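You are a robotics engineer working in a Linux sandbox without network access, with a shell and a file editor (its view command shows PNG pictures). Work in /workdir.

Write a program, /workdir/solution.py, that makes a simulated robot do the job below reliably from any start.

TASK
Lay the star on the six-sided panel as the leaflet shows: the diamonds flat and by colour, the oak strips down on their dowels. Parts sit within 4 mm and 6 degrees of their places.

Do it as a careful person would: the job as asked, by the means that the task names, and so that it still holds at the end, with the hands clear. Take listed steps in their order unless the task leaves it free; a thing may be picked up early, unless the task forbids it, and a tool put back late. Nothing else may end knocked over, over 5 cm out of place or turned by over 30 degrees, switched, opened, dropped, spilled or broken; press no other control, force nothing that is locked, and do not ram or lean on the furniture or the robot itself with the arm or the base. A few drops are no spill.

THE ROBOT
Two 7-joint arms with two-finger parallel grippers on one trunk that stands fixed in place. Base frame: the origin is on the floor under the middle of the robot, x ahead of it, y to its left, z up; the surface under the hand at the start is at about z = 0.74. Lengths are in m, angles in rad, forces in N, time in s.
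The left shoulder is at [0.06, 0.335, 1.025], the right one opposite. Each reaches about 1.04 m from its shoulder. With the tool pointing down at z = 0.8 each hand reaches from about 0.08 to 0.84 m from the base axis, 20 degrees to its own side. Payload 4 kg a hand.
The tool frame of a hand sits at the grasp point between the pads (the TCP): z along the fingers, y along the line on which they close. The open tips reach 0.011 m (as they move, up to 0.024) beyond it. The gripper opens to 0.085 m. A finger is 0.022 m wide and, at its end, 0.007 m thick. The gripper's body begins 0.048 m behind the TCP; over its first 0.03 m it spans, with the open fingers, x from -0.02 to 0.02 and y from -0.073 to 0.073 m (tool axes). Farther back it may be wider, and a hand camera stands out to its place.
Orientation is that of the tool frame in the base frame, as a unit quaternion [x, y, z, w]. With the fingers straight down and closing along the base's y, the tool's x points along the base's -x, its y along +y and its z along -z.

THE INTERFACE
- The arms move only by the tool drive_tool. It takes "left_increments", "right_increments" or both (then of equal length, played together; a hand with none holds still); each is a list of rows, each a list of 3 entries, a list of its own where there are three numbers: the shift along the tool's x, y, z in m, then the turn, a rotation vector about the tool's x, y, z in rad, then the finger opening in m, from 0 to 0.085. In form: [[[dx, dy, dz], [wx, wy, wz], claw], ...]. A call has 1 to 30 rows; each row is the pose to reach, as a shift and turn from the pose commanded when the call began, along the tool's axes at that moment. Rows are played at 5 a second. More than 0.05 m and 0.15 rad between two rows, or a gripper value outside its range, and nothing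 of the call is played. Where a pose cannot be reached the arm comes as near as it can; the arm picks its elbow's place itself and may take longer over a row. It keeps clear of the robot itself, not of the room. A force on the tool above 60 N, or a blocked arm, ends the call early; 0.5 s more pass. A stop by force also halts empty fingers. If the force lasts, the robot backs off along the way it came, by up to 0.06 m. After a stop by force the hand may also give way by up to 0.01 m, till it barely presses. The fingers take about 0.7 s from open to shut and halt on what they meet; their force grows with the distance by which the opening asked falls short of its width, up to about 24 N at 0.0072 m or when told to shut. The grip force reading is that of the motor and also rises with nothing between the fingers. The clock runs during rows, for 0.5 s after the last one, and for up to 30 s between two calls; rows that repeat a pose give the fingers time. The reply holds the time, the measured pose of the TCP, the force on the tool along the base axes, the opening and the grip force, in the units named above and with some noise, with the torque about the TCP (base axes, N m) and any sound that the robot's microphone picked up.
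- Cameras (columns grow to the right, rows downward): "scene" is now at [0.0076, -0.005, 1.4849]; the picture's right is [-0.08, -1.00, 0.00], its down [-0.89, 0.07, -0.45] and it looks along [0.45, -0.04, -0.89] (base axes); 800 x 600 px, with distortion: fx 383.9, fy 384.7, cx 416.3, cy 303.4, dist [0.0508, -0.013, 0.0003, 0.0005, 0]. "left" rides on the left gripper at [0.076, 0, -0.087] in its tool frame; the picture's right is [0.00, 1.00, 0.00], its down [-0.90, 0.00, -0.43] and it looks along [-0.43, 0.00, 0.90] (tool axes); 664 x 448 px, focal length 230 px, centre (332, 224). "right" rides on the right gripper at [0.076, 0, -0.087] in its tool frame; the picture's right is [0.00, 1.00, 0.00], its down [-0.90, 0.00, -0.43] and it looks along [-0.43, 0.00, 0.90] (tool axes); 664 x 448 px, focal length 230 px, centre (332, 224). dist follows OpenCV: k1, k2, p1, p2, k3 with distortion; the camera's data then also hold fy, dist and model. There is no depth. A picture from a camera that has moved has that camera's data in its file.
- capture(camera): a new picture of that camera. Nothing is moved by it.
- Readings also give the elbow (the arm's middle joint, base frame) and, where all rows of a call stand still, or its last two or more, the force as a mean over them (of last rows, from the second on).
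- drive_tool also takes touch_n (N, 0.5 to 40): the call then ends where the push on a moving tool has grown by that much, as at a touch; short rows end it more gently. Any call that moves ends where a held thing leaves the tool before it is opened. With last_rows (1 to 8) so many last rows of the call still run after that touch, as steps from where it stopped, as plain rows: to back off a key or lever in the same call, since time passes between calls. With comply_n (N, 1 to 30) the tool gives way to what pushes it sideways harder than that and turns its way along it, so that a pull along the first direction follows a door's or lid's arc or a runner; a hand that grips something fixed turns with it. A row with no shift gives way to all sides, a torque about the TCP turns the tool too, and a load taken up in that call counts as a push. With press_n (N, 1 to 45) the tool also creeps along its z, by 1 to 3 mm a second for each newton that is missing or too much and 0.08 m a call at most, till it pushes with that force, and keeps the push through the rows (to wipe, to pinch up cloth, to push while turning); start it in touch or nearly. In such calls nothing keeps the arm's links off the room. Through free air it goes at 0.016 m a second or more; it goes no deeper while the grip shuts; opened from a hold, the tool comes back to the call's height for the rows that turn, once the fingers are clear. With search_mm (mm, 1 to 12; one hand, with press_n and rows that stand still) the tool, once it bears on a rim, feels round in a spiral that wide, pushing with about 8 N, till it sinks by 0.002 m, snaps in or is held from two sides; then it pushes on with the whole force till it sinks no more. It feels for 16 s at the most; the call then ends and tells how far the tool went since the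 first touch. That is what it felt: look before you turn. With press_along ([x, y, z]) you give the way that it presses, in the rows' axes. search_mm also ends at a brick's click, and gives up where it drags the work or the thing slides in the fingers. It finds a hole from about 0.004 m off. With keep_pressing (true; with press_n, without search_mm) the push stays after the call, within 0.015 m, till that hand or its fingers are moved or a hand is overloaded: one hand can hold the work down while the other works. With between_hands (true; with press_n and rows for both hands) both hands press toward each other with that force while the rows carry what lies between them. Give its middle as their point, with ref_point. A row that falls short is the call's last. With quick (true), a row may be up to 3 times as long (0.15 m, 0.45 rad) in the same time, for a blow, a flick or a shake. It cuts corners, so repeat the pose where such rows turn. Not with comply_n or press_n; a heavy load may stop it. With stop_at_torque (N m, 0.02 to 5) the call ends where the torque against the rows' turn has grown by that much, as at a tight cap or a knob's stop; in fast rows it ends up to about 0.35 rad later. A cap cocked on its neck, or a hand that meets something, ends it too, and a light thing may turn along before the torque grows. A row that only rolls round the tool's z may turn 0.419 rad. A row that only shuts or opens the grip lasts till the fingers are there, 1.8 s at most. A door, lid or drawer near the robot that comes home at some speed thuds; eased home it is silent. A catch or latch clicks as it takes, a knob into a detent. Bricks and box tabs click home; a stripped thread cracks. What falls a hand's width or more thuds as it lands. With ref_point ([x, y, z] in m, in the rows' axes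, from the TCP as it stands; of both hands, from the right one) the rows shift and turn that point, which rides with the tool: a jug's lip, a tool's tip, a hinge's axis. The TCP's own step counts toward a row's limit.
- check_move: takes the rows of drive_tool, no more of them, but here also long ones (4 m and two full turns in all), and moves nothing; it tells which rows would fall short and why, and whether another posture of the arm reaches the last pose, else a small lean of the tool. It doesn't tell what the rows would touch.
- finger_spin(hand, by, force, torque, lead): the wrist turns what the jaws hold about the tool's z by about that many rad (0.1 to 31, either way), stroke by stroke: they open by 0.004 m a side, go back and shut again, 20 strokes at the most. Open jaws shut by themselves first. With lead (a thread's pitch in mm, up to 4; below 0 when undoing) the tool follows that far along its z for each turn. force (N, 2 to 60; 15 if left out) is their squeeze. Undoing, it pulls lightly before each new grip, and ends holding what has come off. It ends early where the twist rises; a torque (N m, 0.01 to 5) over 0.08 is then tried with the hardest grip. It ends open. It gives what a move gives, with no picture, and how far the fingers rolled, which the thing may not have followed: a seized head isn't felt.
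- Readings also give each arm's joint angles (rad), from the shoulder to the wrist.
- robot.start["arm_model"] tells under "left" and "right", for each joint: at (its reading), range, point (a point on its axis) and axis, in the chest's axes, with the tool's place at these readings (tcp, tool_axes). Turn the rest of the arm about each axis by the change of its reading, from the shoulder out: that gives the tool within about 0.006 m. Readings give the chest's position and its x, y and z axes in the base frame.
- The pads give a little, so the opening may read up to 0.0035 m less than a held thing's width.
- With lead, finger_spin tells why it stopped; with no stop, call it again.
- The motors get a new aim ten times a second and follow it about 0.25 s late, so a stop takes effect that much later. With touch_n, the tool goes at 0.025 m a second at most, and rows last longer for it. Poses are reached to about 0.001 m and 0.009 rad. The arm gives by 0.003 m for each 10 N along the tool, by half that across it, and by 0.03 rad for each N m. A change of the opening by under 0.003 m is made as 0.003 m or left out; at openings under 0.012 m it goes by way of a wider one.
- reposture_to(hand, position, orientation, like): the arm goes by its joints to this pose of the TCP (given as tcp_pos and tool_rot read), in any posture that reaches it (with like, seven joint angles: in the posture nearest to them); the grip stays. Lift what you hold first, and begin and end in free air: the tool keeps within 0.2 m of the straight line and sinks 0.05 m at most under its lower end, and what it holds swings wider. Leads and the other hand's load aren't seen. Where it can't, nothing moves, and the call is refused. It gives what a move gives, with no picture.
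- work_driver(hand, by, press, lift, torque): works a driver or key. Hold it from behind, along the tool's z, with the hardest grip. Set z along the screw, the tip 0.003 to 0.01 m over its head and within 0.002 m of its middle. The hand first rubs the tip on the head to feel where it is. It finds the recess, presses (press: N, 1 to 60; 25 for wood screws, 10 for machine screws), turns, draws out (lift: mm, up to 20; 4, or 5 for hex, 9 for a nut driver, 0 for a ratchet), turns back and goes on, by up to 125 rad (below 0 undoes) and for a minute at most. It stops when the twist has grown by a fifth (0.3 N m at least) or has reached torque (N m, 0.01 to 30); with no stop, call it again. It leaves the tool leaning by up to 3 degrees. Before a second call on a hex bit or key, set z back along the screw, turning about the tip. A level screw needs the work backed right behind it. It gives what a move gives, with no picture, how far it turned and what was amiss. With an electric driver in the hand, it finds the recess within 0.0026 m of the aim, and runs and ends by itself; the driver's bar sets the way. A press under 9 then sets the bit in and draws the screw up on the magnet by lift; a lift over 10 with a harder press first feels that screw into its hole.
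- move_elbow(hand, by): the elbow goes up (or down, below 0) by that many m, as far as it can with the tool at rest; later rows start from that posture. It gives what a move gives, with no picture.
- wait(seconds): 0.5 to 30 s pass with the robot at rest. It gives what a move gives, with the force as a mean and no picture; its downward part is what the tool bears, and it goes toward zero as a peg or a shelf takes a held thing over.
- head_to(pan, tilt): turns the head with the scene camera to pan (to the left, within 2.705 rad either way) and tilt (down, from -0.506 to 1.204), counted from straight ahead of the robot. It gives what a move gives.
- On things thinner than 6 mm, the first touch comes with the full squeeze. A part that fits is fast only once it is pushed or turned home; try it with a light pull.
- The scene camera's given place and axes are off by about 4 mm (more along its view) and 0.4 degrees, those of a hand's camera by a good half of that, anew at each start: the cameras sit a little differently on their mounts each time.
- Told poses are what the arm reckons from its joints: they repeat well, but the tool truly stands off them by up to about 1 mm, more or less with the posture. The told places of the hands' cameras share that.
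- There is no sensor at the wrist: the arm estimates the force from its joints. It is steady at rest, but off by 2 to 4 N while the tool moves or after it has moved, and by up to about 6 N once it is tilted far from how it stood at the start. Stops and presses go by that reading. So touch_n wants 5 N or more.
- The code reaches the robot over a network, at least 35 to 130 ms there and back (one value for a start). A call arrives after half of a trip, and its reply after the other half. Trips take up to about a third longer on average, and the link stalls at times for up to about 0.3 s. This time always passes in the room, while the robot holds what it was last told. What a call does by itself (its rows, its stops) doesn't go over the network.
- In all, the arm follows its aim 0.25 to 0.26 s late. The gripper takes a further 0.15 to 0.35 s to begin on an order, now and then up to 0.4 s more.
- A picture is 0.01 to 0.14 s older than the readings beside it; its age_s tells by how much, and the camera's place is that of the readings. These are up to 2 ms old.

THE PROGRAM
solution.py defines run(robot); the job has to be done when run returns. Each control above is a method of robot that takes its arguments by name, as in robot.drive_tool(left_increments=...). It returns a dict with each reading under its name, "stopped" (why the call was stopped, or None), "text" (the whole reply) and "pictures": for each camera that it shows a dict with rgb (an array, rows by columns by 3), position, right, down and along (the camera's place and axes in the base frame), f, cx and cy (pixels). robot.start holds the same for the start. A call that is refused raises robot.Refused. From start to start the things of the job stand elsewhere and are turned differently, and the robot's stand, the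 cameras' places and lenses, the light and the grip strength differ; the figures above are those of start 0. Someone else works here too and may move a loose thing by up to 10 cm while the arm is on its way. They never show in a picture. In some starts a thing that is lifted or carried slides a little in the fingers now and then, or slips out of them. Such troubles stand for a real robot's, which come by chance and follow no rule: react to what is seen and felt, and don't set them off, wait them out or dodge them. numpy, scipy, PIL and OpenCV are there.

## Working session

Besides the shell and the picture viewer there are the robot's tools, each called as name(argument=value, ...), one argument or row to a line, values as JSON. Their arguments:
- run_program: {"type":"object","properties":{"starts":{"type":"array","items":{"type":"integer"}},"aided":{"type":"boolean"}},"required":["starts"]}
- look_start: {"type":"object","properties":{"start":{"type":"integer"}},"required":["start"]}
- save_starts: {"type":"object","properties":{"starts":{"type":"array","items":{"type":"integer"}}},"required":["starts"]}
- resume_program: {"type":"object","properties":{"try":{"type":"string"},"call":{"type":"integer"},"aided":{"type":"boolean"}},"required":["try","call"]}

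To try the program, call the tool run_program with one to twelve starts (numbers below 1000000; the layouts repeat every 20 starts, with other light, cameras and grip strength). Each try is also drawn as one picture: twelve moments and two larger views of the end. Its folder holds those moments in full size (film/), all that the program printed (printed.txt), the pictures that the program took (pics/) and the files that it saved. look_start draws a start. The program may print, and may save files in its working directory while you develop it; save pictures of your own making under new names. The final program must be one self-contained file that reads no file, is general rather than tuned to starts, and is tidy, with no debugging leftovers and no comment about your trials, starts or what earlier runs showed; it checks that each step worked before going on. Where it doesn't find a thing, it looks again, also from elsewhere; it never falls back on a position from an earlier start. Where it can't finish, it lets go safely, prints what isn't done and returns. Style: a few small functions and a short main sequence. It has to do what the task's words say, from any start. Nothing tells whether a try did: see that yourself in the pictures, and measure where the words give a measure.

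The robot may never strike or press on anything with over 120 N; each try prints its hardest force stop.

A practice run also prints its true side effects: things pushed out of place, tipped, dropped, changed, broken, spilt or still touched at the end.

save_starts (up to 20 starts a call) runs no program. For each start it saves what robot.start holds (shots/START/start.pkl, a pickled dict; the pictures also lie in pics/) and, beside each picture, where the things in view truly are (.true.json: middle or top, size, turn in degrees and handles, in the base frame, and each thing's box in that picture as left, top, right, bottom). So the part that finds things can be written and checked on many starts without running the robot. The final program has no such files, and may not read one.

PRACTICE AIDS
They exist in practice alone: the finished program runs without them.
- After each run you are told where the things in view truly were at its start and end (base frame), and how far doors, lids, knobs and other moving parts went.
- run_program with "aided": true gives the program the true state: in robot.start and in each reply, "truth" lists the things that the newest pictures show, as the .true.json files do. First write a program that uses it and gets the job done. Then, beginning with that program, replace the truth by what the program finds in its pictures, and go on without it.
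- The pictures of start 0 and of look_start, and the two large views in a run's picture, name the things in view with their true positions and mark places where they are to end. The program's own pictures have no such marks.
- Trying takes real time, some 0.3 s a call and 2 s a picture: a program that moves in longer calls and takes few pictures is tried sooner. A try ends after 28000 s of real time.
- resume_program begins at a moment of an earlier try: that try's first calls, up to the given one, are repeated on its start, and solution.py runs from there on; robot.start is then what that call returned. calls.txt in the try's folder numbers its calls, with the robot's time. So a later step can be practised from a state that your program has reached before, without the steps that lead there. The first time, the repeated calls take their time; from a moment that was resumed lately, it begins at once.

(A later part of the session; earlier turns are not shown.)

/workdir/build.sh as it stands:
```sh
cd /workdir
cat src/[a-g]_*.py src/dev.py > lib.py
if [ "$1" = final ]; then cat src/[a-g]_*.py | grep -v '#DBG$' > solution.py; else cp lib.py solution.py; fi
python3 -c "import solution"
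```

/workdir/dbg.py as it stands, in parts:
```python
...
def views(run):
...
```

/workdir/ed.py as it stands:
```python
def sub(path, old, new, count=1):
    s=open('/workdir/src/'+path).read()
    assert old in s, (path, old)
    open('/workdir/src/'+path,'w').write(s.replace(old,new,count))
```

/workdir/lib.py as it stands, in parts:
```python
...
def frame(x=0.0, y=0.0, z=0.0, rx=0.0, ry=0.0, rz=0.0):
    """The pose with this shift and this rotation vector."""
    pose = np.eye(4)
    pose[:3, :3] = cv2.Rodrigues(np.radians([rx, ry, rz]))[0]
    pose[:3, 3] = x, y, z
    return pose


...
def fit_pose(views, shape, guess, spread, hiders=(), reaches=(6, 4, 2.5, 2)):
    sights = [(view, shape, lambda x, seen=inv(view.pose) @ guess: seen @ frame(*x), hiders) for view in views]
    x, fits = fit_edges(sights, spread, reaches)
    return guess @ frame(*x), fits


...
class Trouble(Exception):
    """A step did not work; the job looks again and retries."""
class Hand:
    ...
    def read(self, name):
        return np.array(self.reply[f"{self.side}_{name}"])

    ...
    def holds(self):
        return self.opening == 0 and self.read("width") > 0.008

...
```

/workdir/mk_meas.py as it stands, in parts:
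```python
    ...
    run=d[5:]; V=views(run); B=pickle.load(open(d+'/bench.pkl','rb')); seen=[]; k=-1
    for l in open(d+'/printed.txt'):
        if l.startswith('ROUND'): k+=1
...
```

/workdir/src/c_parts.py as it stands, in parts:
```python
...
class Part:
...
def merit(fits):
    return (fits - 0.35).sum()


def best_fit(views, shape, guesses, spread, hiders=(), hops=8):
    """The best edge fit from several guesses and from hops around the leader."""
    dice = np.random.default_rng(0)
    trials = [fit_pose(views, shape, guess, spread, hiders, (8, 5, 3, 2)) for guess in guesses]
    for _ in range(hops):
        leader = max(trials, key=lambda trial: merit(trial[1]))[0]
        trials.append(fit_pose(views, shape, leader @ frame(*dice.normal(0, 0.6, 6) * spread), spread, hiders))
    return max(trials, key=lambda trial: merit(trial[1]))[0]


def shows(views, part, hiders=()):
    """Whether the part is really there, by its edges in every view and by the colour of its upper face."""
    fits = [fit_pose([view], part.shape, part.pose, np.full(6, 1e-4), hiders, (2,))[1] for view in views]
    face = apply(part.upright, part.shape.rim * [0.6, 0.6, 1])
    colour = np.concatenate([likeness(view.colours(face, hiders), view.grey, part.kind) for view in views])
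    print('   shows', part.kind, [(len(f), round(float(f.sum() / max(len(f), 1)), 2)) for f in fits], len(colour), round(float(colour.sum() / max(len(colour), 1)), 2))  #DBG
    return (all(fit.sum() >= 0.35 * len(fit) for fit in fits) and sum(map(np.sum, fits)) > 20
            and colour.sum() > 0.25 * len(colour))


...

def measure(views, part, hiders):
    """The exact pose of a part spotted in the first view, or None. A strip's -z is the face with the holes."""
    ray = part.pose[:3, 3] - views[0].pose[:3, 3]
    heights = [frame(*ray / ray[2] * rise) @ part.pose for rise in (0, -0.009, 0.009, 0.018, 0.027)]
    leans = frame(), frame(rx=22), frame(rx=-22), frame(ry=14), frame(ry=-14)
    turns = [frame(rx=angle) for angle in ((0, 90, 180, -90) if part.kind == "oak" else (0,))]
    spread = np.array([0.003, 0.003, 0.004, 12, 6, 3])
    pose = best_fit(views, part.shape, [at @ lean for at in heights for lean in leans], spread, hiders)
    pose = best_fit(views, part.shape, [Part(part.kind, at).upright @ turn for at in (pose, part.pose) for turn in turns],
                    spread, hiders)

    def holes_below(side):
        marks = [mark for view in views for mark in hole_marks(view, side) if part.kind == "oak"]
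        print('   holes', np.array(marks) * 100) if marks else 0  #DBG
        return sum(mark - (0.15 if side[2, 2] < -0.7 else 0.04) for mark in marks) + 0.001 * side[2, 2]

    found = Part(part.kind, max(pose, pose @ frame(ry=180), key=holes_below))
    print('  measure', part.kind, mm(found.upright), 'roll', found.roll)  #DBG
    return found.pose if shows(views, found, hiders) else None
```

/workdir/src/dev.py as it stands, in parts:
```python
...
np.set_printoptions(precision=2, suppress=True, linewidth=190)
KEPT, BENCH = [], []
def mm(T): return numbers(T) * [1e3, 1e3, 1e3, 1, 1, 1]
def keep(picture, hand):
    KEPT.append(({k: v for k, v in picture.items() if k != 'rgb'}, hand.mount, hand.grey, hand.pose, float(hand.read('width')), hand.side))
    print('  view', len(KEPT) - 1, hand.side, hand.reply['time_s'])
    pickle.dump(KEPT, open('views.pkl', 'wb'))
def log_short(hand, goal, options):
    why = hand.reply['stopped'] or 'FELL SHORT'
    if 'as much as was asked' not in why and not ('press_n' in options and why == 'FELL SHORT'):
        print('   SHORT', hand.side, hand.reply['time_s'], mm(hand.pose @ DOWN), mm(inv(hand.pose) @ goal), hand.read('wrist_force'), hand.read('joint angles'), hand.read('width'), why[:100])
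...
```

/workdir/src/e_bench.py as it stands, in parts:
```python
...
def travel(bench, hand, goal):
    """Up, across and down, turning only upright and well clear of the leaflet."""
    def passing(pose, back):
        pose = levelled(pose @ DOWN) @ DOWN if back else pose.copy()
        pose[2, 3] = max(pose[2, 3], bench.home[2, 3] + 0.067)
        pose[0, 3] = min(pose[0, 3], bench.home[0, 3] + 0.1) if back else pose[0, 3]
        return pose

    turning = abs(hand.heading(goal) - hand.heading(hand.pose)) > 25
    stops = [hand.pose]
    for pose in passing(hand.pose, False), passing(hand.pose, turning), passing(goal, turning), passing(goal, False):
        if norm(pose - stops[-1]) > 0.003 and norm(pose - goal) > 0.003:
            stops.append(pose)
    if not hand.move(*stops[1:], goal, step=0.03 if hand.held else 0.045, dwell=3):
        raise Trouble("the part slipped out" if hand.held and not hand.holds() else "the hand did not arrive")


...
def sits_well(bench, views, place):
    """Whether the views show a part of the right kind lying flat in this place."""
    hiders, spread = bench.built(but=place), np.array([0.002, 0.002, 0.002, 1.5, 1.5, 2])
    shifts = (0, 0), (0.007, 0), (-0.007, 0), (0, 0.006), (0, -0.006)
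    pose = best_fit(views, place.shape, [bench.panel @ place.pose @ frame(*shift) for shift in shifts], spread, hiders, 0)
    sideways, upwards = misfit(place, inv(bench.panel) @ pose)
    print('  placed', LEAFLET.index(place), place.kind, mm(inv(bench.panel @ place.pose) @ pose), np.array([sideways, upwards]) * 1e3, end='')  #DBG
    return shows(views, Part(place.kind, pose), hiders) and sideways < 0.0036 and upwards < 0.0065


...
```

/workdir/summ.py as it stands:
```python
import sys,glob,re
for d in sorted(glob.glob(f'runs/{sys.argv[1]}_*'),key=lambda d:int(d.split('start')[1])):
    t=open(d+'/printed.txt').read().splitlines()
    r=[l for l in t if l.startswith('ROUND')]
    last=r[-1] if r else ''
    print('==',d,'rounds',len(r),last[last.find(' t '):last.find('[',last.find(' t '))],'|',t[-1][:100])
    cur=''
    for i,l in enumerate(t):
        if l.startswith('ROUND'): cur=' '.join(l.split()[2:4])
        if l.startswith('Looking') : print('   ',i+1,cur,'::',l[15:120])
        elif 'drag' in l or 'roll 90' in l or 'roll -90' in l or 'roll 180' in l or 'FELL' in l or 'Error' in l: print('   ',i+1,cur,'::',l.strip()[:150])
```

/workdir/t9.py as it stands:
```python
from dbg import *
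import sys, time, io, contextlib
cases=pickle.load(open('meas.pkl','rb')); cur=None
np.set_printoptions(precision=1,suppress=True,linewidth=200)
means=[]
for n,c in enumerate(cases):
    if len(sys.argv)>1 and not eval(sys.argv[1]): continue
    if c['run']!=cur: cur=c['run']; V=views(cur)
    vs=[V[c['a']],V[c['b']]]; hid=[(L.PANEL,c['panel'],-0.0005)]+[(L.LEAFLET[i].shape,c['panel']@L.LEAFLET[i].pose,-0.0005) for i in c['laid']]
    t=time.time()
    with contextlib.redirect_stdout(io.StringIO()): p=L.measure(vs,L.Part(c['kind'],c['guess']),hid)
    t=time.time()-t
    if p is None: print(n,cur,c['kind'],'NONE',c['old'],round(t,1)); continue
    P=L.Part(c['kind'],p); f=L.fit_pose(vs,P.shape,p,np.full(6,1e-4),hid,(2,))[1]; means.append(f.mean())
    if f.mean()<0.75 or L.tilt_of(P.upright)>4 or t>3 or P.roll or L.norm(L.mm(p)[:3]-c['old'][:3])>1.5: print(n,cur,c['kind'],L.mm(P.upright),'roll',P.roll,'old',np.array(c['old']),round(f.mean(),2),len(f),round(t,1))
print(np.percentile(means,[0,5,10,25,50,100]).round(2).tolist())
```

```bash
cd /workdir; python3 - <<'E'
from ed import sub
s=open('src/c_parts.py').read()
a=s.index('def best_fit'); b=s.index('def shows')
s=s[:a]+'''def best_fit(views, shape, guesses, spread, hiders):
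    """The pose and the fits of the best edge fit from several guesses."""
    trials = [fit_pose(views, shape, guess, spread, hiders, (8, 5, 3, 2)) for guess in guesses]
    return max(trials, key=lambda trial: merit(trial[1]))


'''+s[b:]
a=s.index('def measure'); b=s.index('    def holes_below')
s=s[:a]+'''def search_pose(views, part, hiders):
    """Fits a part spotted in the first view, from ever more guesses until its edges agree with all views."""
    ray = part.pose[:3, 3] - views[0].pose[:3, 3]
    turns = [frame(rx=angle) for angle in ((0, 90, 180, -90) if part.kind == "oak" else (0, 0))]
    spread, dice = np.array([0.003, 0.003, 0.004, 12, 6, 3]), np.random.default_rng(0)
    pose = part.pose
    for attempt in range(10):
        rises = np.linspace(-0.009, 0.027, 5)
        wide = [frame(*ray / ray[2] * rise) @ part.pose @ frame(*dice.normal(0, 1.5, 6) * spread * bool(attempt)) @ turn
                for rise in rises for turn in turns]
        pose, fits = best_fit(views, part.shape, [pose, *wide], spread, hiders)
        for _ in range(3):
            near = [pose @ frame(*dice.normal(0, 0.6, 6) * spread) @ turn for turn in turns]
            pose, fits = best_fit(views, part.shape, [pose, *near], spread, hiders)
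        if fits.sum() > 0.75 * len(fits):
            break
    return Part(part.kind, pose)


def measure(views, part, hiders):
    """The exact pose of a part spotted in the first view, or None. A strip's -z is the face with the holes."""
    pose = search_pose(views, part, hiders).pose

'''+s[b:]
s=s.replace("    return Part(part.kind, pose)\n\n\ndef measure","    return pose\n\n\ndef measure").replace("hiders).pose\n","hiders)\n")
open('src/c_parts.py','w').write(s)
sub('e_bench.py',"for shift in shifts], spread, hiders, 0)","for shift in shifts], spread, hiders)[0]")
E
sh build.sh; time python3 t9.py
```

```text
15 020_start1 oak [ 761.2  454.8  755.2  -13.3    8.3 -112.3] roll 0 old [ 760.1  452.4  755.9  -13.5    8.1 -112.4] 0.8 232 0.4
16 020_start1 oak [514.6 274.1 757.3   3.2  -3.7 -89.7] roll 0 old [514.6 274.1 757.2   3.3  -3.8 -89.7] 0.79 203 0.4
18 020_start1 oak [ 759.7 -185.7  755.2  -12.5    1.5 -178.2] roll 0 old [ 759.7 -185.7  755.2  -12.4    1.5 -178.2] 0.94 188 0.5
26 020_start12 teal [551.8  32.8 776.2  23.9  -9.2  18.4] roll 0 old [551.8  32.8 776.2  24.   -9.2  18.4] 0.83 205 0.2
30 020_start12 cream [387.7 461.7 754.4 -19.5  -1.9 -11.6] roll 0 old [387.7 461.7 754.4 -19.5  -1.6 -11.5] 0.86 228 0.4
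33 020_start12 blue [550.6 463.4 753.9 -13.9   7.   48.9] roll 0 old [550.6 463.4 753.9 -13.9   7.   49. ] 0.81 205 0.2
34 020_start12 blue [484.3 221.2 756.4  -2.1   0.8  59.3] roll 0 old [484.4 221.2 756.3  -2.2   0.7  59.4] 0.73 205 2.1
38 020_start12 cream [ 575.5 -417.5  754.9    9.5   -6.9   64.6] roll 0 old [ 575.5 -417.6  754.8    9.4   -6.9   64.5] 0.84 205 0.2
41 020_start12 oak [ 709.3 -145.4  752.8  -17.5   14.   -99.3] roll 0 old [ 708.  -148.3  743.9    5.9  -15.1  -93.3] 0.89 232 0.5
43 020_start12 oak [ 723.4 -147.9  747.     1.7   -2.8  -97.8] roll 90 old [ 723.4 -147.9  747.     1.8   -2.9  -97.8] 0.87 200 0.5
44 020_start12 oak [ 723.5 -148.   746.7    1.6   -2.8  -97.8] roll 90 old [ 723.5 -148.   746.7    1.4   -2.7  -97.8] 0.86 200 0.5
48 020_start14 oak [ 757.3 -333.1  754.7  -20.3   17.4  -97.3] roll 0 old [ 761.4 -333.4  733.2   23.2    4.   -90.8] 0.91 232 2.8
49 020_start14 oak [765.5 260.2 754.5   1.9   7.   -1. ] roll 0 old [765.5 260.2 754.5   2.    7.   -1. ] 0.89 203 0.4
54 020_start14 cream [ 596.5 -411.   755.8   16.1    7.3  -52.5] roll 0 old [ 596.5 -411.1  755.9   16.1    7.3  -52.5] 0.91 205 0.2
56 020_start14 teal [ 476.9 -415.6  754.9   10.3   -8.2   72.3] roll 0 old [ 476.9 -415.6  755.    10.4   -8.2   72.3] 0.92 205 0.5
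68 020_start14 oak [ 755.1 -119.8  755.6   14.1    5.5  130.5] roll 0 old [ 730.4 -119.9  776.1   30.3   -4.   -50.5] 0.84 208 1.2
70 020_start14 oak [ 758.3 -333.2  753.3  -20.7   17.3  -97. ] roll 0 old [ 764.  -333.4  738.5   16.6   -1.8  -95.9] 0.9 232 0.6
71 020_start14 oak [ 755.4 -119.6  755.9   13.8    4.5  130.4] roll 0 old [ 755.4 -119.6  755.9   13.8    4.7  130.4] 0.89 188 0.6
73 020_start14 oak [ 758.4 -333.1  754.3  -20.4   17.8  -96.1] roll 0 old [ 758.4 -333.1  754.3  -20.3   17.8  -96.1] 0.88 232 2.5
82 020_start17 orange [532.7 -18.6 777.1  28.6  -1.9  50.6] roll 0 old [532.7 -18.6 777.1  28.6  -2.   50.6] 0.91 205 0.3
91 020_start17 cream [ 539.1 -516.   755.4   12.1    7.   -58. ] roll 0 old [ 539.1 -516.   755.3   12.     7.   -57.9] 0.8 182 0.3
95 020_start17 oak [722.5  67.9 748.3  -1.3  -1.9  92.7] roll -90 old [722.5  67.9 748.3  -1.3  -1.9  92.7] 0.92 163 0.7
96 020_start17 oak [722.5  68.1 748.   -1.3  -1.6  92.7] roll -90 old [722.5  68.1 748.1  -1.1  -1.6  92.7] 0.87 163 0.6
101 020_start3 cream [360.8 496.3 754.2 -10.7 -18.   59.1] roll 0 old [360.9 496.2 754.1 -10.9 -18.6  59.1] 0.96 120 0.2
107 020_start3 cream [366.4 -86.  757.2  13.6 -22.2 -62.7] roll 0 old [366.4 -86.  757.2  13.6 -22.3 -62.7] 0.9 174 0.3
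110 020_start3 blue [554.  511.1 754.  -19.5   5.5  22.2] roll 0 old [554.  511.1 754.  -19.4   5.5  22.1] 0.82 205 0.3
117 020_start3 oak [ 718.6 -274.1  755.5    2.4    7.4   40.8] roll 0 old [ 718.5 -273.8  755.9    3.2    7.9   40.7] 0.84 163 0.6
122 020_start5 oak [ 662.2 -285.7  753.7  -10.1    0.8 -161.5] roll 0 old [ 662.2 -285.7  753.8  -10.2    0.9 -161.5] 0.88 203 0.4
136 020_start5 oak [669.6 291.7 747.5  -1.6  -1.7  97.4] roll -90 old [669.6 291.7 747.5  -1.6  -1.7  97.4] 0.91 158 0.6
139 020_start5 oak [669.6 291.8 747.6  -1.   -1.2  97.5] roll -90 old [669.6 291.9 747.6  -1.   -1.2  97.4] 0.89 163 0.6
143 020_start6 oak [ 617.4 -433.1  756.5    2.4   -1.4  -89.9] roll 0 old [ 617.4 -433.2  756.4    2.3   -1.4  -89.8] 0.73 203 4.0
165 020_start7 teal [ 536.6 -511.5  755.1   12.    -8.4   64.1] roll 0 old [ 536.6 -511.5  755.1   11.9   -8.2   64. ] 0.89 205 0.2
172 020_start7 orange [411.2  55.4 754.8  15.9 -15.5 -74. ] roll 0 old [411.1  55.4 754.8  15.5 -15.7 -74.1] 0.83 151 0.3
177 020_start7 oak [717.5 276.2 756.    3.9  -3.4 -90.1] roll 0 old [717.5 276.2 756.    3.9  -3.5 -90.1] 0.7 203 6.0
[0.7, 0.78, 0.8, 0.84, 0.87, 0.96]
real	1m34.467s
user	1m32.793s
sys	0m0.814s
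```

```bash
cd /workdir; python3 - <<'E'
from ed import sub
sub('c_parts.py',"for attempt in range(10):","for attempt in range(14):")
sub('c_parts.py','''            break
    return pose
''','''            break
    return pose, fits
''')
sub('c_parts.py',"    pose = search_pose(views, part, hiders)\n","    pose, fits = search_pose(views, part, hiders)\n")
sub('c_parts.py',"    return found.pose if shows(views, found, hiders) else None","    return found.pose if fits.sum() > 0.5 * len(fits) and shows(views, found, hiders) else None")
sub('c_parts.py',"'roll', found.roll)","'roll', found.roll, 'fit', round(fits.sum() / max(len(fits), 1), 2))")
sub('e_bench.py','''raise Trouble("the part slipped out" if hand.held and not hand.holds() else "the hand did not arrive")''','''raise Trouble(hand.reply["stopped"] or "the hand did not arrive")''')
sub('dev.py',"KEPT, BENCH = [], []\n","""KEPT, BENCH = [], []
import builtins, sys
def print(*a, **k):
    if __name__ == 'lib': return builtins.print(*a, **k)
    with open('log.txt', 'a') as f: builtins.print(*a, **k, file=f)
    if str(a[0]).startswith(('The star', 'Not laid')): builtins.print(*a)
""")
sub('dev.py',"not ('press_n' in options and why == 'FELL SHORT'):","not (why == 'FELL SHORT' and ('press_n' in options or sys._getframe(2).f_code.co_name == 'withdraw')):")
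E
sed -i 's#/printed.txt#/log.txt#' summ.py mk_meas.py; sh build.sh
```

```text
(no output)
```

run_program(
  starts=[20,22,24,28,29,30,31,33,35,36,38,39],
)

```text
start 20: the program ran to its end; ended at 1154 s after 659 calls; force stops 0; side effects: none; picture: runs/021_start20/film.png
truly, at the start (base frame, m): oak edge strip middle [0.617, -0.293, 0.757], turned -90.0 degrees; oak edge strip middle [0.639, 0.114, 0.757], turned -134.0 degrees; oak edge strip middle [0.617, -0.433, 0.757], turned -90.0 degrees; oak edge strip middle [0.635, 0.324, 0.757], turned 90.0 degrees; oak edge strip middle [0.572, -0.363, 0.757], turned -90.0 degrees; oak edge strip middle [0.572, 0.207, 0.757], turned -90.0 degrees; teal diamond middle [0.49, -0.273, 0.757], turned -6.0 degrees; orange diamond middle [0.385, 0.212, 0.757], turned 1.0 degrees; blue diamond middle [0.536, 0.322, 0.757], turned -135.0 degrees; teal diamond middle [0.359, -0.511, 0.756], turned 173.0 degrees; orange diamond middle [0.332, 0.127, 0.757], turned -62.0 degrees; blue diamond middle [0.49, -0.368, 0.757], turned 3.0 degrees; cream diamond middle [0.37, -0.306, 0.757], turned 114.0 degrees; cream diamond middle [0.369, -0.417, 0.757], turned 69.0 degrees; cream diamond middle [0.382, 0.345, 0.757], turned 61.0 degrees; cream diamond middle [0.517, 0.092, 0.757], turned 85.0 degrees
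truly, at the end (base frame, m): oak edge strip middle [0.44, 0.001, 0.769], turned 31.0 degrees; oak edge strip middle [0.442, -0.157, 0.769], turned 151.0 degrees; oak edge strip middle [0.533, -0.156, 0.769], turned -149.0 degrees; oak edge strip middle [0.532, 0.002, 0.769], turned -29.0 degrees; oak edge strip middle [0.579, -0.077, 0.769], turned -90.0 degrees; oak edge strip middle [0.395, -0.078, 0.769], turned 90.0 degrees; teal diamond middle [0.445, -0.077, 0.769], turned 1.0 degrees; orange diamond middle [0.466, -0.113, 0.769], turned 61.0 degrees; blue diamond middle [0.467, -0.042, 0.769], turned -59.0 degrees; teal diamond middle [0.529, -0.077, 0.769], turned 180.0 degrees; orange diamond middle [0.509, -0.041, 0.769], turned -120.0 degrees; blue diamond middle [0.509, -0.113, 0.769], turned -60.0 degrees; cream diamond middle [0.55, -0.041, 0.769], turned 120.0 degrees; cream diamond middle [0.55, -0.113, 0.769], turned 60.0 degrees; cream diamond middle [0.487, -0.006, 0.769], turned 0.0 degrees; cream diamond middle [0.425, -0.114, 0.769], turned 120.0 degrees
The star is laid.

start 22: the program ran to its end; ended at 1027 s after 571 calls; force stops 0; side effects: none; picture: runs/021_start22/film.png
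truly, at the start (base frame, m): oak edge strip middle [0.672, -0.256, 0.757], turned 160.0 degrees; oak edge strip middle [0.695, 0.114, 0.757], turned 116.0 degrees; oak edge strip middle [0.699, -0.419, 0.757], turned 48.0 degrees; oak edge strip middle [0.712, 0.309, 0.755], turned -119.0 degrees; oak edge strip middle [0.622, -0.363, 0.757], turned -90.0 degrees; oak edge strip middle [0.622, 0.207, 0.757], turned -90.0 degrees; teal diamond middle [0.54, -0.252, 0.757], turned 69.0 degrees; orange diamond middle [0.435, 0.212, 0.757], turned 1.0 degrees; blue diamond middle [0.557, 0.313, 0.757], turned -9.0 degrees; teal diamond middle [0.373, -0.507, 0.757], turned -48.0 degrees; orange diamond middle [0.419, 0.13, 0.757], turned -170.0 degrees; blue diamond middle [0.54, -0.368, 0.757], turned 3.0 degrees; cream diamond middle [0.374, -0.202, 0.757], turned -69.0 degrees; cream diamond middle [0.393, -0.341, 0.757], turned -177.0 degrees; cream diamond middle [0.439, 0.354, 0.757], turned -106.0 degrees; cream diamond middle [0.54, 0.117, 0.757], turned 5.0 degrees
truly, at the end (base frame, m): oak edge strip middle [0.581, -0.157, 0.769], turned -150.0 degrees; oak edge strip middle [0.444, -0.079, 0.769], turned 90.0 degrees; oak edge strip middle [0.49, -0.158, 0.769], turned 150.0 degrees; oak edge strip middle [0.489, 0.001, 0.769], turned 30.0 degrees; oak edge strip middle [0.627, -0.077, 0.769], turned -90.0 degrees; oak edge strip middle [0.581, 0.002, 0.769], turned -30.0 degrees; teal diamond middle [0.495, -0.078, 0.769], turned 0.0 degrees; orange diamond middle [0.557, -0.041, 0.769], turned 60.0 degrees; blue diamond middle [0.516, -0.042, 0.769], turned -60.0 degrees; teal diamond middle [0.578, -0.077, 0.769], turned 0.0 degrees; orange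 diamond middle [0.516, -0.115, 0.769], turned -120.0 degrees; blue diamond middle [0.557, -0.113, 0.769], turned -61.0 degrees; cream diamond middle [0.598, -0.114, 0.769], turned -120.0 degrees; cream diamond middle [0.598, -0.041, 0.769], turned 120.0 degrees; cream diamond middle [0.473, -0.114, 0.769], turned -60.0 degrees; cream diamond middle [0.473, -0.043, 0.769], turned 60.0 degrees
The star is laid.

start 24: the program ran to its end; ended at 1004 s after 583 calls; force stops 0; side effects: none; picture: runs/021_start24/film.png
truly, at the start (base frame, m): oak edge strip middle [0.711, -0.306, 0.748], turned -88.0 degrees; oak edge strip middle [0.668, 0.07, 0.757], turned 102.0 degrees; oak edge strip middle [0.667, -0.433, 0.757], turned -90.0 degrees; oak edge strip middle [0.715, 0.312, 0.754], turned -110.0 degrees; oak edge strip middle [0.622, -0.363, 0.757], turned -90.0 degrees; oak edge strip middle [0.622, 0.207, 0.757], turned -90.0 degrees; teal diamond middle [0.54, -0.273, 0.757], turned -6.0 degrees; orange diamond middle [0.386, 0.205, 0.757], turned 175.0 degrees; blue diamond middle [0.511, 0.303, 0.757], turned -29.0 degrees; teal diamond middle [0.397, -0.516, 0.755], turned -111.0 degrees; orange diamond middle [0.377, 0.092, 0.757], turned 73.0 degrees; blue diamond middle [0.54, -0.368, 0.757], turned 3.0 degrees; cream diamond middle [0.435, -0.273, 0.757], turned -3.0 degrees; cream diamond middle [0.435, -0.368, 0.757], turned 4.0 degrees; cream diamond middle [0.377, 0.318, 0.757], turned -45.0 degrees; cream diamond middle [0.54, 0.117, 0.757], turned 5.0 degrees
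truly, at the end (base frame, m): oak edge strip middle [0.492, -0.157, 0.769], turned 150.0 degrees; oak edge strip middle [0.445, -0.078, 0.769], turned 90.0 degrees; oak edge strip middle [0.583, -0.157, 0.769], turned -150.0 degrees; oak edge strip middle [0.491, 0.002, 0.769], turned 30.0 degrees; oak edge strip middle [0.629, -0.077, 0.769], turned -90.0 degrees; oak edge strip middle [0.583, 0.002, 0.769], turned -30.0 degrees; teal diamond middle [0.578, -0.078, 0.769], turned 1.0 degrees; orange diamond middle [0.559, -0.042, 0.769], turned -119.0 degrees; blue diamond middle [0.559, -0.114, 0.769], turned -59.0 degrees; teal diamond middle [0.497, -0.078, 0.769], turned -180.0 degrees; orange diamond middle [0.517, -0.114, 0.769], turned 60.0 degrees; blue diamond middle [0.518, -0.042, 0.769], turned -60.0 degrees; cream diamond middle [0.6, -0.113, 0.769], turned 61.0 degrees; cream diamond middle [0.538, -0.15, 0.769], turned 0.0 degrees; cream diamond middle [0.6, -0.041, 0.769], turned -59.0 degrees; cream diamond middle [0.476, -0.043, 0.769], turned 61.0 degrees
The star is laid.

start 28: the program ran to its end; ended at 1061 s after 607 calls; force stops 0; side effects: none; picture: runs/021_start28/film.png
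truly, at the start (base frame, m): oak edge strip middle [0.716, -0.148, 0.748], turned -91.0 degrees; oak edge strip middle [0.696, 0.213, 0.757], turned -75.0 degrees; oak edge strip middle [0.667, -0.283, 0.757], turned -90.0 degrees; oak edge strip middle [0.692, 0.422, 0.757], turned 62.0 degrees; oak edge strip middle [0.622, -0.213, 0.757], turned -90.0 degrees; oak edge strip middle [0.622, 0.357, 0.757], turned -90.0 degrees; teal diamond middle [0.555, -0.119, 0.757], turned 108.0 degrees; orange diamond middle [0.404, 0.357, 0.757], turned -59.0 degrees; blue diamond middle [0.551, 0.509, 0.756], turned 113.0 degrees; teal diamond middle [0.431, -0.336, 0.757], turned 22.0 degrees; orange diamond middle [0.433, 0.252, 0.757], turned -16.0 degrees; blue diamond middle [0.54, -0.218, 0.757], turned 3.0 degrees; cream diamond middle [0.462, -0.099, 0.757], turned -174.0 degrees; cream diamond middle [0.406, -0.209, 0.757], turned -152.0 degrees; cream diamond middle [0.437, 0.476, 0.757], turned 77.0 degrees; cream diamond middle [0.554, 0.276, 0.757], turned 59.0 degrees
truly, at the end (base frame, m): oak edge strip middle [0.446, 0.072, 0.769], turned 91.0 degrees; oak edge strip middle [0.492, 0.15, 0.769], turned 30.0 degrees; oak edge strip middle [0.584, -0.007, 0.769], turned -149.0 degrees; oak edge strip middle [0.492, -0.008, 0.769], turned 150.0 degrees; oak edge strip middle [0.629, 0.072, 0.769], turned -90.0 degrees; oak edge strip middle [0.583, 0.151, 0.769], turned -30.0 degrees; teal diamond middle [0.497, 0.071, 0.769], turned -180.0 degrees; orange diamond middle [0.558, 0.108, 0.769], turned -120.0 degrees; blue diamond middle [0.559, 0.036, 0.769], turned 120.0 degrees; teal diamond middle [0.58, 0.072, 0.769], turned 0.0 degrees; orange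 diamond middle [0.518, 0.034, 0.769], turned 61.0 degrees; blue diamond middle [0.517, 0.108, 0.769], turned -60.0 degrees; cream diamond middle [0.601, 0.036, 0.769], turned -120.0 degrees; cream diamond middle [0.6, 0.108, 0.769], turned 120.0 degrees; cream diamond middle [0.538, 0.143, 0.769], turned 0.0 degrees; cream diamond middle [0.476, 0.035, 0.769], turned 120.0 degrees
The star is laid.

start 29: the program ran to its end; ended at 1021 s after 553 calls; force stops 0; side effects: none; picture: runs/021_start29/film.png
truly, at the start (base frame, m): oak edge strip middle [0.722, -0.101, 0.757], turned -98.0 degrees; oak edge strip middle [0.758, 0.187, 0.756], turned -126.0 degrees; oak edge strip middle [0.766, -0.298, 0.748], turned -88.0 degrees; oak edge strip middle [0.733, 0.42, 0.757], turned -95.0 degrees; oak edge strip middle [0.672, -0.263, 0.757], turned -90.0 degrees; oak edge strip middle [0.672, 0.307, 0.757], turned -90.0 degrees; teal diamond middle [0.646, -0.166, 0.757], turned 2.0 degrees; orange diamond middle [0.461, 0.344, 0.757], turned -70.0 degrees; blue diamond middle [0.615, 0.427, 0.757], turned -159.0 degrees; teal diamond middle [0.485, -0.363, 0.757], turned 2.0 degrees; orange diamond middle [0.485, 0.217, 0.757], turned -4.0 degrees; blue diamond middle [0.59, -0.268, 0.757], turned 3.0 degrees; cream diamond middle [0.468, -0.205, 0.757], turned 0.0 degrees; cream diamond middle [0.485, -0.268, 0.757], turned 4.0 degrees; cream diamond middle [0.439, 0.437, 0.757], turned -3.0 degrees; cream diamond middle [0.611, 0.206, 0.757], turned 82.0 degrees
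truly, at the end (base frame, m): oak edge strip middle [0.634, -0.057, 0.769], turned -150.0 degrees; oak edge strip middle [0.497, 0.023, 0.769], turned 90.0 degrees; oak edge strip middle [0.542, -0.057, 0.769], turned 150.0 degrees; oak edge strip middle [0.543, 0.102, 0.769], turned 30.0 degrees; oak edge strip middle [0.68, 0.022, 0.769], turned -90.0 degrees; oak edge strip middle [0.634, 0.102, 0.769], turned -31.0 degrees; teal diamond middle [0.547, 0.023, 0.769], turned -1.0 degrees; orange diamond middle [0.61, 0.058, 0.769], turned -121.0 degrees; blue diamond middle [0.61, -0.013, 0.769], turned -60.0 degrees; teal diamond middle [0.631, 0.022, 0.769], turned 0.0 degrees; orange diamond middle [0.568, -0.013, 0.769], turned 60.0 degrees; blue diamond middle [0.568, 0.059, 0.769], turned -60.0 degrees; cream diamond middle [0.651, -0.013, 0.769], turned 60.0 degrees; cream diamond middle [0.589, -0.049, 0.769], turned -1.0 degrees; cream diamond middle [0.651, 0.059, 0.769], turned -60.0 degrees; cream diamond middle [0.527, -0.013, 0.769], turned 119.0 degrees
The star is laid.

start 30: the program ran to its end; ended at 1024 s after 559 calls; force stops 0; side effects: none; picture: runs/021_start30/film.png
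truly, at the start (base frame, m): oak edge strip middle [0.643, -0.28, 0.757], turned -113.0 degrees; oak edge strip middle [0.614, 0.055, 0.757], turned -4.0 degrees; oak edge strip middle [0.669, -0.481, 0.754], turned 35.0 degrees; oak edge strip middle [0.66, 0.235, 0.754], turned 106.0 degrees; oak edge strip middle [0.572, -0.413, 0.757], turned -90.0 degrees; oak edge strip middle [0.569, 0.185, 0.757], turned 95.0 degrees; teal diamond middle [0.49, -0.323, 0.757], turned -6.0 degrees; orange diamond middle [0.385, 0.162, 0.757], turned 1.0 degrees; blue diamond middle [0.49, 0.291, 0.757], turned 85.0 degrees; teal diamond middle [0.389, -0.55, 0.757], turned 134.0 degrees; orange diamond middle [0.325, 0.072, 0.757], turned 88.0 degrees; blue diamond middle [0.498, -0.434, 0.757], turned 2.0 degrees; cream diamond middle [0.385, -0.323, 0.757], turned -3.0 degrees; cream diamond middle [0.365, -0.413, 0.757], turned -95.0 degrees; cream diamond middle [0.396, 0.297, 0.757], turned 66.0 degrees; cream diamond middle [0.451, 0.04, 0.757], turned -24.0 degrees
truly, at the end (base frame, m): oak edge strip middle [0.534, -0.208, 0.769], turned -150.0 degrees; oak edge strip middle [0.396, -0.129, 0.769], turned 90.0 degrees; oak edge strip middle [0.442, -0.208, 0.769], turned 151.0 degrees; oak edge strip middle [0.442, -0.05, 0.769], turned 30.0 degrees; oak edge strip middle [0.579, -0.128, 0.769], turned -90.0 degrees; oak edge strip middle [0.533, -0.049, 0.769], turned -30.0 degrees; teal diamond middle [0.446, -0.129, 0.769], turned 0.0 degrees; orange diamond middle [0.509, -0.093, 0.769], turned 60.0 degrees; blue diamond middle [0.509, -0.165, 0.769], turned 120.0 degrees; teal diamond middle [0.529, -0.129, 0.769], turned -179.0 degrees; orange diamond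 middle [0.468, -0.166, 0.769], turned 60.0 degrees; blue diamond middle [0.467, -0.092, 0.769], turned -60.0 degrees; cream diamond middle [0.551, -0.164, 0.769], turned 60.0 degrees; cream diamond middle [0.55, -0.092, 0.769], turned -59.0 degrees; cream diamond middle [0.488, -0.056, 0.769], turned 0.0 degrees; cream diamond middle [0.425, -0.093, 0.769], turned 61.0 degrees
The star is laid.

start 31: the program ran to its end; ended at 113 s after 68 calls; force stops 0; side effects: none; picture: runs/021_start31/film.png
truly, at the start (base frame, m): oak edge strip middle [0.617, -0.343, 0.757], turned -90.0 degrees; oak edge strip middle [0.667, 0.036, 0.748], turned 88.0 degrees; oak edge strip middle [0.663, -0.482, 0.755], turned -179.0 degrees; oak edge strip middle [0.617, 0.227, 0.757], turned -90.0 degrees; oak edge strip middle [0.572, -0.413, 0.757], turned -90.0 degrees; oak edge strip middle [0.572, 0.157, 0.757], turned -90.0 degrees; teal diamond middle [0.523, -0.303, 0.757], turned -160.0 degrees; orange diamond middle [0.385, 0.162, 0.757], turned 1.0 degrees; blue diamond middle [0.506, 0.29, 0.757], turned 111.0 degrees; teal diamond middle [0.379, -0.555, 0.757], turned -86.0 degrees; orange diamond middle [0.313, 0.017, 0.755], turned -92.0 degrees; blue diamond middle [0.49, -0.418, 0.757], turned 3.0 degrees; cream diamond middle [0.348, -0.306, 0.757], turned -68.0 degrees; cream diamond middle [0.342, -0.419, 0.757], turned -112.0 degrees; cream diamond middle [0.365, 0.274, 0.757], turned -134.0 degrees; cream diamond middle [0.49, 0.067, 0.757], turned 5.0 degrees
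truly, at the end (base frame, m): oak edge strip middle [0.617, -0.343, 0.757], turned -90.0 degrees; oak edge strip middle [0.667, 0.036, 0.748], turned 88.0 degrees; oak edge strip middle [0.663, -0.482, 0.755], turned -179.0 degrees; oak edge strip middle [0.617, 0.227, 0.757], turned -90.0 degrees; oak edge strip middle [0.572, -0.413, 0.757], turned -90.0 degrees; oak edge strip middle [0.572, 0.157, 0.757], turned -90.0 degrees; teal diamond middle [0.523, -0.303, 0.757], turned -160.0 degrees; orange diamond middle [0.385, 0.162, 0.757], turned 1.0 degrees; blue diamond middle [0.506, 0.29, 0.757], turned 111.0 degrees; teal diamond middle [0.379, -0.555, 0.757], turned -86.0 degrees; orange diamond middle [0.313, 0.017, 0.755], turned -92.0 degrees; blue diamond middle [0.49, -0.418, 0.757], turned 3.0 degrees; cream diamond middle [0.348, -0.306, 0.757], turned -68.0 degrees; cream diamond middle [0.342, -0.419, 0.757], turned -112.0 degrees; cream diamond middle [0.365, 0.274, 0.757], turned -134.0 degrees; cream diamond middle [0.49, 0.067, 0.757], turned 5.0 degrees
Not laid: {'oak': 6, 'cream': 6, 'teal': 2, 'orange': 2, 'blue': 2}

start 33: the program ran to its end; ended at 112 s after 68 calls; force stops 0; side effects: none; picture: runs/021_start33/film.png
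truly, at the start (base frame, m): oak edge strip middle [0.62, -0.269, 0.757], turned -103.0 degrees; oak edge strip middle [0.617, 0.087, 0.757], turned -90.0 degrees; oak edge strip middle [0.617, -0.483, 0.757], turned -90.0 degrees; oak edge strip middle [0.66, 0.307, 0.748], turned 139.0 degrees; oak edge strip middle [0.576, -0.397, 0.757], turned -99.0 degrees; oak edge strip middle [0.572, 0.157, 0.757], turned -90.0 degrees; teal diamond middle [0.49, -0.323, 0.757], turned -6.0 degrees; orange diamond middle [0.358, 0.164, 0.757], turned -134.0 degrees; blue diamond middle [0.532, 0.26, 0.757], turned -7.0 degrees; teal diamond middle [0.357, -0.514, 0.757], turned 146.0 degrees; orange diamond middle [0.346, 0.046, 0.757], turned 0.0 degrees; blue diamond middle [0.493, -0.433, 0.757], turned 32.0 degrees; cream diamond middle [0.332, -0.301, 0.757], turned 139.0 degrees; cream diamond middle [0.385, -0.418, 0.757], turned 4.0 degrees; cream diamond middle [0.343, 0.268, 0.757], turned -150.0 degrees; cream diamond middle [0.49, 0.067, 0.757], turned 5.0 degrees
truly, at the end (base frame, m): oak edge strip middle [0.62, -0.269, 0.757], turned -103.0 degrees; oak edge strip middle [0.617, 0.087, 0.757], turned -90.0 degrees; oak edge strip middle [0.617, -0.483, 0.757], turned -90.0 degrees; oak edge strip middle [0.66, 0.307, 0.748], turned 139.0 degrees; oak edge strip middle [0.576, -0.397, 0.757], turned -99.0 degrees; oak edge strip middle [0.572, 0.157, 0.757], turned -90.0 degrees; teal diamond middle [0.49, -0.323, 0.757], turned -6.0 degrees; orange diamond middle [0.358, 0.164, 0.757], turned -134.0 degrees; blue diamond middle [0.532, 0.26, 0.757], turned -7.0 degrees; teal diamond middle [0.357, -0.514, 0.757], turned 146.0 degrees; orange diamond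 middle [0.346, 0.046, 0.757], turned 0.0 degrees; blue diamond middle [0.493, -0.433, 0.757], turned 32.0 degrees; cream diamond middle [0.332, -0.301, 0.757], turned 139.0 degrees; cream diamond middle [0.385, -0.418, 0.757], turned 4.0 degrees; cream diamond middle [0.343, 0.268, 0.757], turned -150.0 degrees; cream diamond middle [0.49, 0.067, 0.757], turned 5.0 degrees
Not laid: {'oak': 6, 'cream': 6, 'teal': 2, 'orange': 2, 'blue': 2}

start 35: the program ran to its end; ended at 62 s after 50 calls; force stops 0; side effects: none; picture: runs/021_start35/film.png
truly, at the start (base frame, m): oak edge strip middle [0.699, -0.085, 0.757], turned 128.0 degrees; oak edge strip middle [0.684, 0.22, 0.757], turned -100.0 degrees; oak edge strip middle [0.667, -0.283, 0.757], turned -90.0 degrees; oak edge strip middle [0.679, 0.473, 0.757], turned 102.0 degrees; oak edge strip middle [0.622, -0.213, 0.757], turned -90.0 degrees; oak edge strip middle [0.622, 0.338, 0.757], turned -89.0 degrees; teal diamond middle [0.54, -0.123, 0.757], turned -6.0 degrees; orange diamond middle [0.435, 0.362, 0.757], turned 1.0 degrees; blue diamond middle [0.555, 0.449, 0.757], turned 7.0 degrees; teal diamond middle [0.424, -0.299, 0.757], turned 146.0 degrees; orange diamond middle [0.408, 0.256, 0.757], turned 179.0 degrees; blue diamond middle [0.54, -0.218, 0.757], turned 3.0 degrees; cream diamond middle [0.402, -0.111, 0.757], turned -142.0 degrees; cream diamond middle [0.435, -0.218, 0.757], turned 4.0 degrees; cream diamond middle [0.41, 0.455, 0.757], turned 10.0 degrees; cream diamond middle [0.54, 0.267, 0.757], turned 5.0 degrees
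truly, at the end (base frame, m): oak edge strip middle [0.699, -0.085, 0.757], turned 128.0 degrees; oak edge strip middle [0.684, 0.22, 0.757], turned -100.0 degrees; oak edge strip middle [0.667, -0.283, 0.757], turned -90.0 degrees; oak edge strip middle [0.679, 0.473, 0.757], turned 102.0 degrees; oak edge strip middle [0.622, -0.213, 0.757], turned -90.0 degrees; oak edge strip middle [0.622, 0.338, 0.757], turned -89.0 degrees; teal diamond middle [0.54, -0.123, 0.757], turned -6.0 degrees; orange diamond middle [0.435, 0.362, 0.757], turned 1.0 degrees; blue diamond middle [0.555, 0.449, 0.757], turned 7.0 degrees; teal diamond middle [0.424, -0.299, 0.757], turned 146.0 degrees; orange diamond middle [0.408, 0.256, 0.757], turned 179.0 degrees; blue diamond middle [0.54, -0.218, 0.757], turned 3.0 degrees; cream diamond middle [0.402, -0.111, 0.757], turned -142.0 degrees; cream diamond middle [0.435, -0.218, 0.757], turned 4.0 degrees; cream diamond middle [0.41, 0.455, 0.757], turned 10.0 degrees; cream diamond middle [0.54, 0.267, 0.757], turned 5.0 degrees
Not laid: {'oak': 6, 'cream': 6, 'teal': 2, 'orange': 2, 'blue': 2}

start 36: the program ran to its end; ended at 1182 s after 625 calls; force stops 0; side effects: none; picture: runs/021_start36/film.png
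truly, at the start (base frame, m): oak edge strip middle [0.666, -0.247, 0.748], turned 90.0 degrees; oak edge strip middle [0.617, 0.137, 0.757], turned -90.0 degrees; oak edge strip middle [0.662, -0.435, 0.748], turned -88.0 degrees; oak edge strip middle [0.662, 0.285, 0.755], turned 5.0 degrees; oak edge strip middle [0.572, -0.363, 0.757], turned -90.0 degrees; oak edge strip middle [0.565, 0.24, 0.757], turned 94.0 degrees; teal diamond middle [0.49, -0.273, 0.757], turned -6.0 degrees; orange diamond middle [0.385, 0.212, 0.757], turned 1.0 degrees; blue diamond middle [0.501, 0.361, 0.755], turned 120.0 degrees; teal diamond middle [0.362, -0.488, 0.757], turned -123.0 degrees; orange diamond middle [0.358, 0.12, 0.757], turned 178.0 degrees; blue diamond middle [0.49, -0.368, 0.757], turned 3.0 degrees; cream diamond middle [0.353, -0.261, 0.757], turned 121.0 degrees; cream diamond middle [0.385, -0.368, 0.757], turned 4.0 degrees; cream diamond middle [0.356, 0.296, 0.757], turned 121.0 degrees; cream diamond middle [0.49, 0.117, 0.757], turned 5.0 degrees
truly, at the end (base frame, m): oak edge strip middle [0.442, -0.158, 0.769], turned 150.0 degrees; oak edge strip middle [0.534, 0.001, 0.769], turned -30.0 degrees; oak edge strip middle [0.534, -0.158, 0.769], turned -150.0 degrees; oak edge strip middle [0.442, 0.001, 0.769], turned 30.0 degrees; oak edge strip middle [0.396, -0.078, 0.769], turned 90.0 degrees; oak edge strip middle [0.58, -0.078, 0.769], turned -90.0 degrees; teal diamond middle [0.446, -0.078, 0.769], turned 0.0 degrees; orange diamond middle [0.51, -0.042, 0.769], turned 60.0 degrees; blue diamond middle [0.469, -0.043, 0.769], turned 121.0 degrees; teal diamond middle [0.531, -0.078, 0.769], turned -180.0 degrees; orange diamond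 middle [0.468, -0.115, 0.769], turned -120.0 degrees; blue diamond middle [0.51, -0.113, 0.769], turned -60.0 degrees; cream diamond middle [0.551, -0.042, 0.769], turned 120.0 degrees; cream diamond middle [0.551, -0.114, 0.769], turned 60.0 degrees; cream diamond middle [0.49, -0.15, 0.769], turned -180.0 degrees; cream diamond middle [0.427, -0.114, 0.769], turned -60.0 degrees
The star is laid.

start 38: the program ran to its end; ended at 114 s after 68 calls; force stops 0; side effects: none; picture: runs/021_start38/film.png
truly, at the start (base frame, m): oak edge strip middle [0.661, -0.318, 0.755], turned 126.0 degrees; oak edge strip middle [0.632, 0.048, 0.757], turned 89.0 degrees; oak edge strip middle [0.649, -0.467, 0.757], turned -50.0 degrees; oak edge strip middle [0.614, 0.261, 0.757], turned 166.0 degrees; oak edge strip middle [0.572, -0.413, 0.757], turned -90.0 degrees; oak edge strip middle [0.572, 0.157, 0.757], turned -90.0 degrees; teal diamond middle [0.49, -0.323, 0.757], turned -6.0 degrees; orange diamond middle [0.363, 0.161, 0.757], turned 17.0 degrees; blue diamond middle [0.486, 0.273, 0.757], turned -45.0 degrees; teal diamond middle [0.384, -0.555, 0.757], turned -120.0 degrees; orange diamond middle [0.342, 0.03, 0.757], turned 2.0 degrees; blue diamond middle [0.49, -0.418, 0.757], turned 3.0 degrees; cream diamond middle [0.394, -0.315, 0.757], turned -95.0 degrees; cream diamond middle [0.385, -0.418, 0.757], turned 4.0 degrees; cream diamond middle [0.385, 0.257, 0.757], turned -2.0 degrees; cream diamond middle [0.49, 0.067, 0.757], turned 5.0 degrees
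truly, at the end (base frame, m): oak edge strip middle [0.661, -0.318, 0.755], turned 126.0 degrees; oak edge strip middle [0.632, 0.048, 0.757], turned 89.0 degrees; oak edge strip middle [0.649, -0.467, 0.757], turned -50.0 degrees; oak edge strip middle [0.614, 0.261, 0.757], turned 166.0 degrees; oak edge strip middle [0.572, -0.413, 0.757], turned -90.0 degrees; oak edge strip middle [0.572, 0.157, 0.757], turned -90.0 degrees; teal diamond middle [0.49, -0.323, 0.757], turned -6.0 degrees; orange diamond middle [0.363, 0.161, 0.757], turned 17.0 degrees; blue diamond middle [0.486, 0.273, 0.757], turned -45.0 degrees; teal diamond middle [0.384, -0.555, 0.757], turned -120.0 degrees; orange diamond middle [0.342, 0.03, 0.757], turned 2.0 degrees; blue diamond middle [0.49, -0.418, 0.757], turned 3.0 degrees; cream diamond middle [0.394, -0.315, 0.757], turned -95.0 degrees; cream diamond middle [0.385, -0.418, 0.757], turned 4.0 degrees; cream diamond middle [0.385, 0.257, 0.757], turned -2.0 degrees; cream diamond middle [0.49, 0.067, 0.757], turned 5.0 degrees
Not laid: {'oak': 6, 'cream': 6, 'teal': 2, 'orange': 2, 'blue': 2}

start 39: the program ran to its end; ended at 58 s after 50 calls; force stops 0; side effects: none; picture: runs/021_start39/film.png
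truly, at the start (base frame, m): oak edge strip middle [0.659, -0.121, 0.755], turned -61.0 degrees; oak edge strip middle [0.649, 0.207, 0.757], turned 86.0 degrees; oak edge strip middle [0.617, -0.333, 0.757], turned -90.0 degrees; oak edge strip middle [0.644, 0.415, 0.757], turned -40.0 degrees; oak edge strip middle [0.572, -0.263, 0.757], turned -90.0 degrees; oak edge strip middle [0.572, 0.307, 0.757], turned -90.0 degrees; teal diamond middle [0.508, -0.165, 0.757], turned 65.0 degrees; orange diamond middle [0.385, 0.312, 0.757], turned 1.0 degrees; blue diamond middle [0.487, 0.435, 0.757], turned -126.0 degrees; teal diamond middle [0.37, -0.389, 0.757], turned 152.0 degrees; orange diamond middle [0.351, 0.201, 0.757], turned 102.0 degrees; blue diamond middle [0.49, -0.268, 0.757], turned 3.0 degrees; cream diamond middle [0.375, -0.131, 0.757], turned -1.0 degrees; cream diamond middle [0.366, -0.26, 0.757], turned 7.0 degrees; cream diamond middle [0.37, 0.448, 0.757], turned -15.0 degrees; cream diamond middle [0.44, 0.2, 0.757], turned 118.0 degrees
truly, at the end (base frame, m): oak edge strip middle [0.659, -0.121, 0.755], turned -61.0 degrees; oak edge strip middle [0.649, 0.207, 0.757], turned 86.0 degrees; oak edge strip middle [0.617, -0.333, 0.757], turned -90.0 degrees; oak edge strip middle [0.644, 0.415, 0.757], turned -40.0 degrees; oak edge strip middle [0.572, -0.263, 0.757], turned -90.0 degrees; oak edge strip middle [0.572, 0.307, 0.757], turned -90.0 degrees; teal diamond middle [0.508, -0.165, 0.757], turned 65.0 degrees; orange diamond middle [0.385, 0.312, 0.757], turned 1.0 degrees; blue diamond middle [0.487, 0.435, 0.757], turned -126.0 degrees; teal diamond middle [0.37, -0.389, 0.757], turned 152.0 degrees; orange diamond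 middle [0.351, 0.201, 0.757], turned 102.0 degrees; blue diamond middle [0.49, -0.268, 0.757], turned 3.0 degrees; cream diamond middle [0.375, -0.131, 0.757], turned -1.0 degrees; cream diamond middle [0.366, -0.26, 0.757], turned 7.0 degrees; cream diamond middle [0.37, 0.448, 0.757], turned -15.0 degrees; cream diamond middle [0.44, 0.2, 0.757], turned 118.0 degrees
Not laid: {'oak': 6, 'cream': 6, 'teal': 2, 'orange': 2, 'blue': 2}
```

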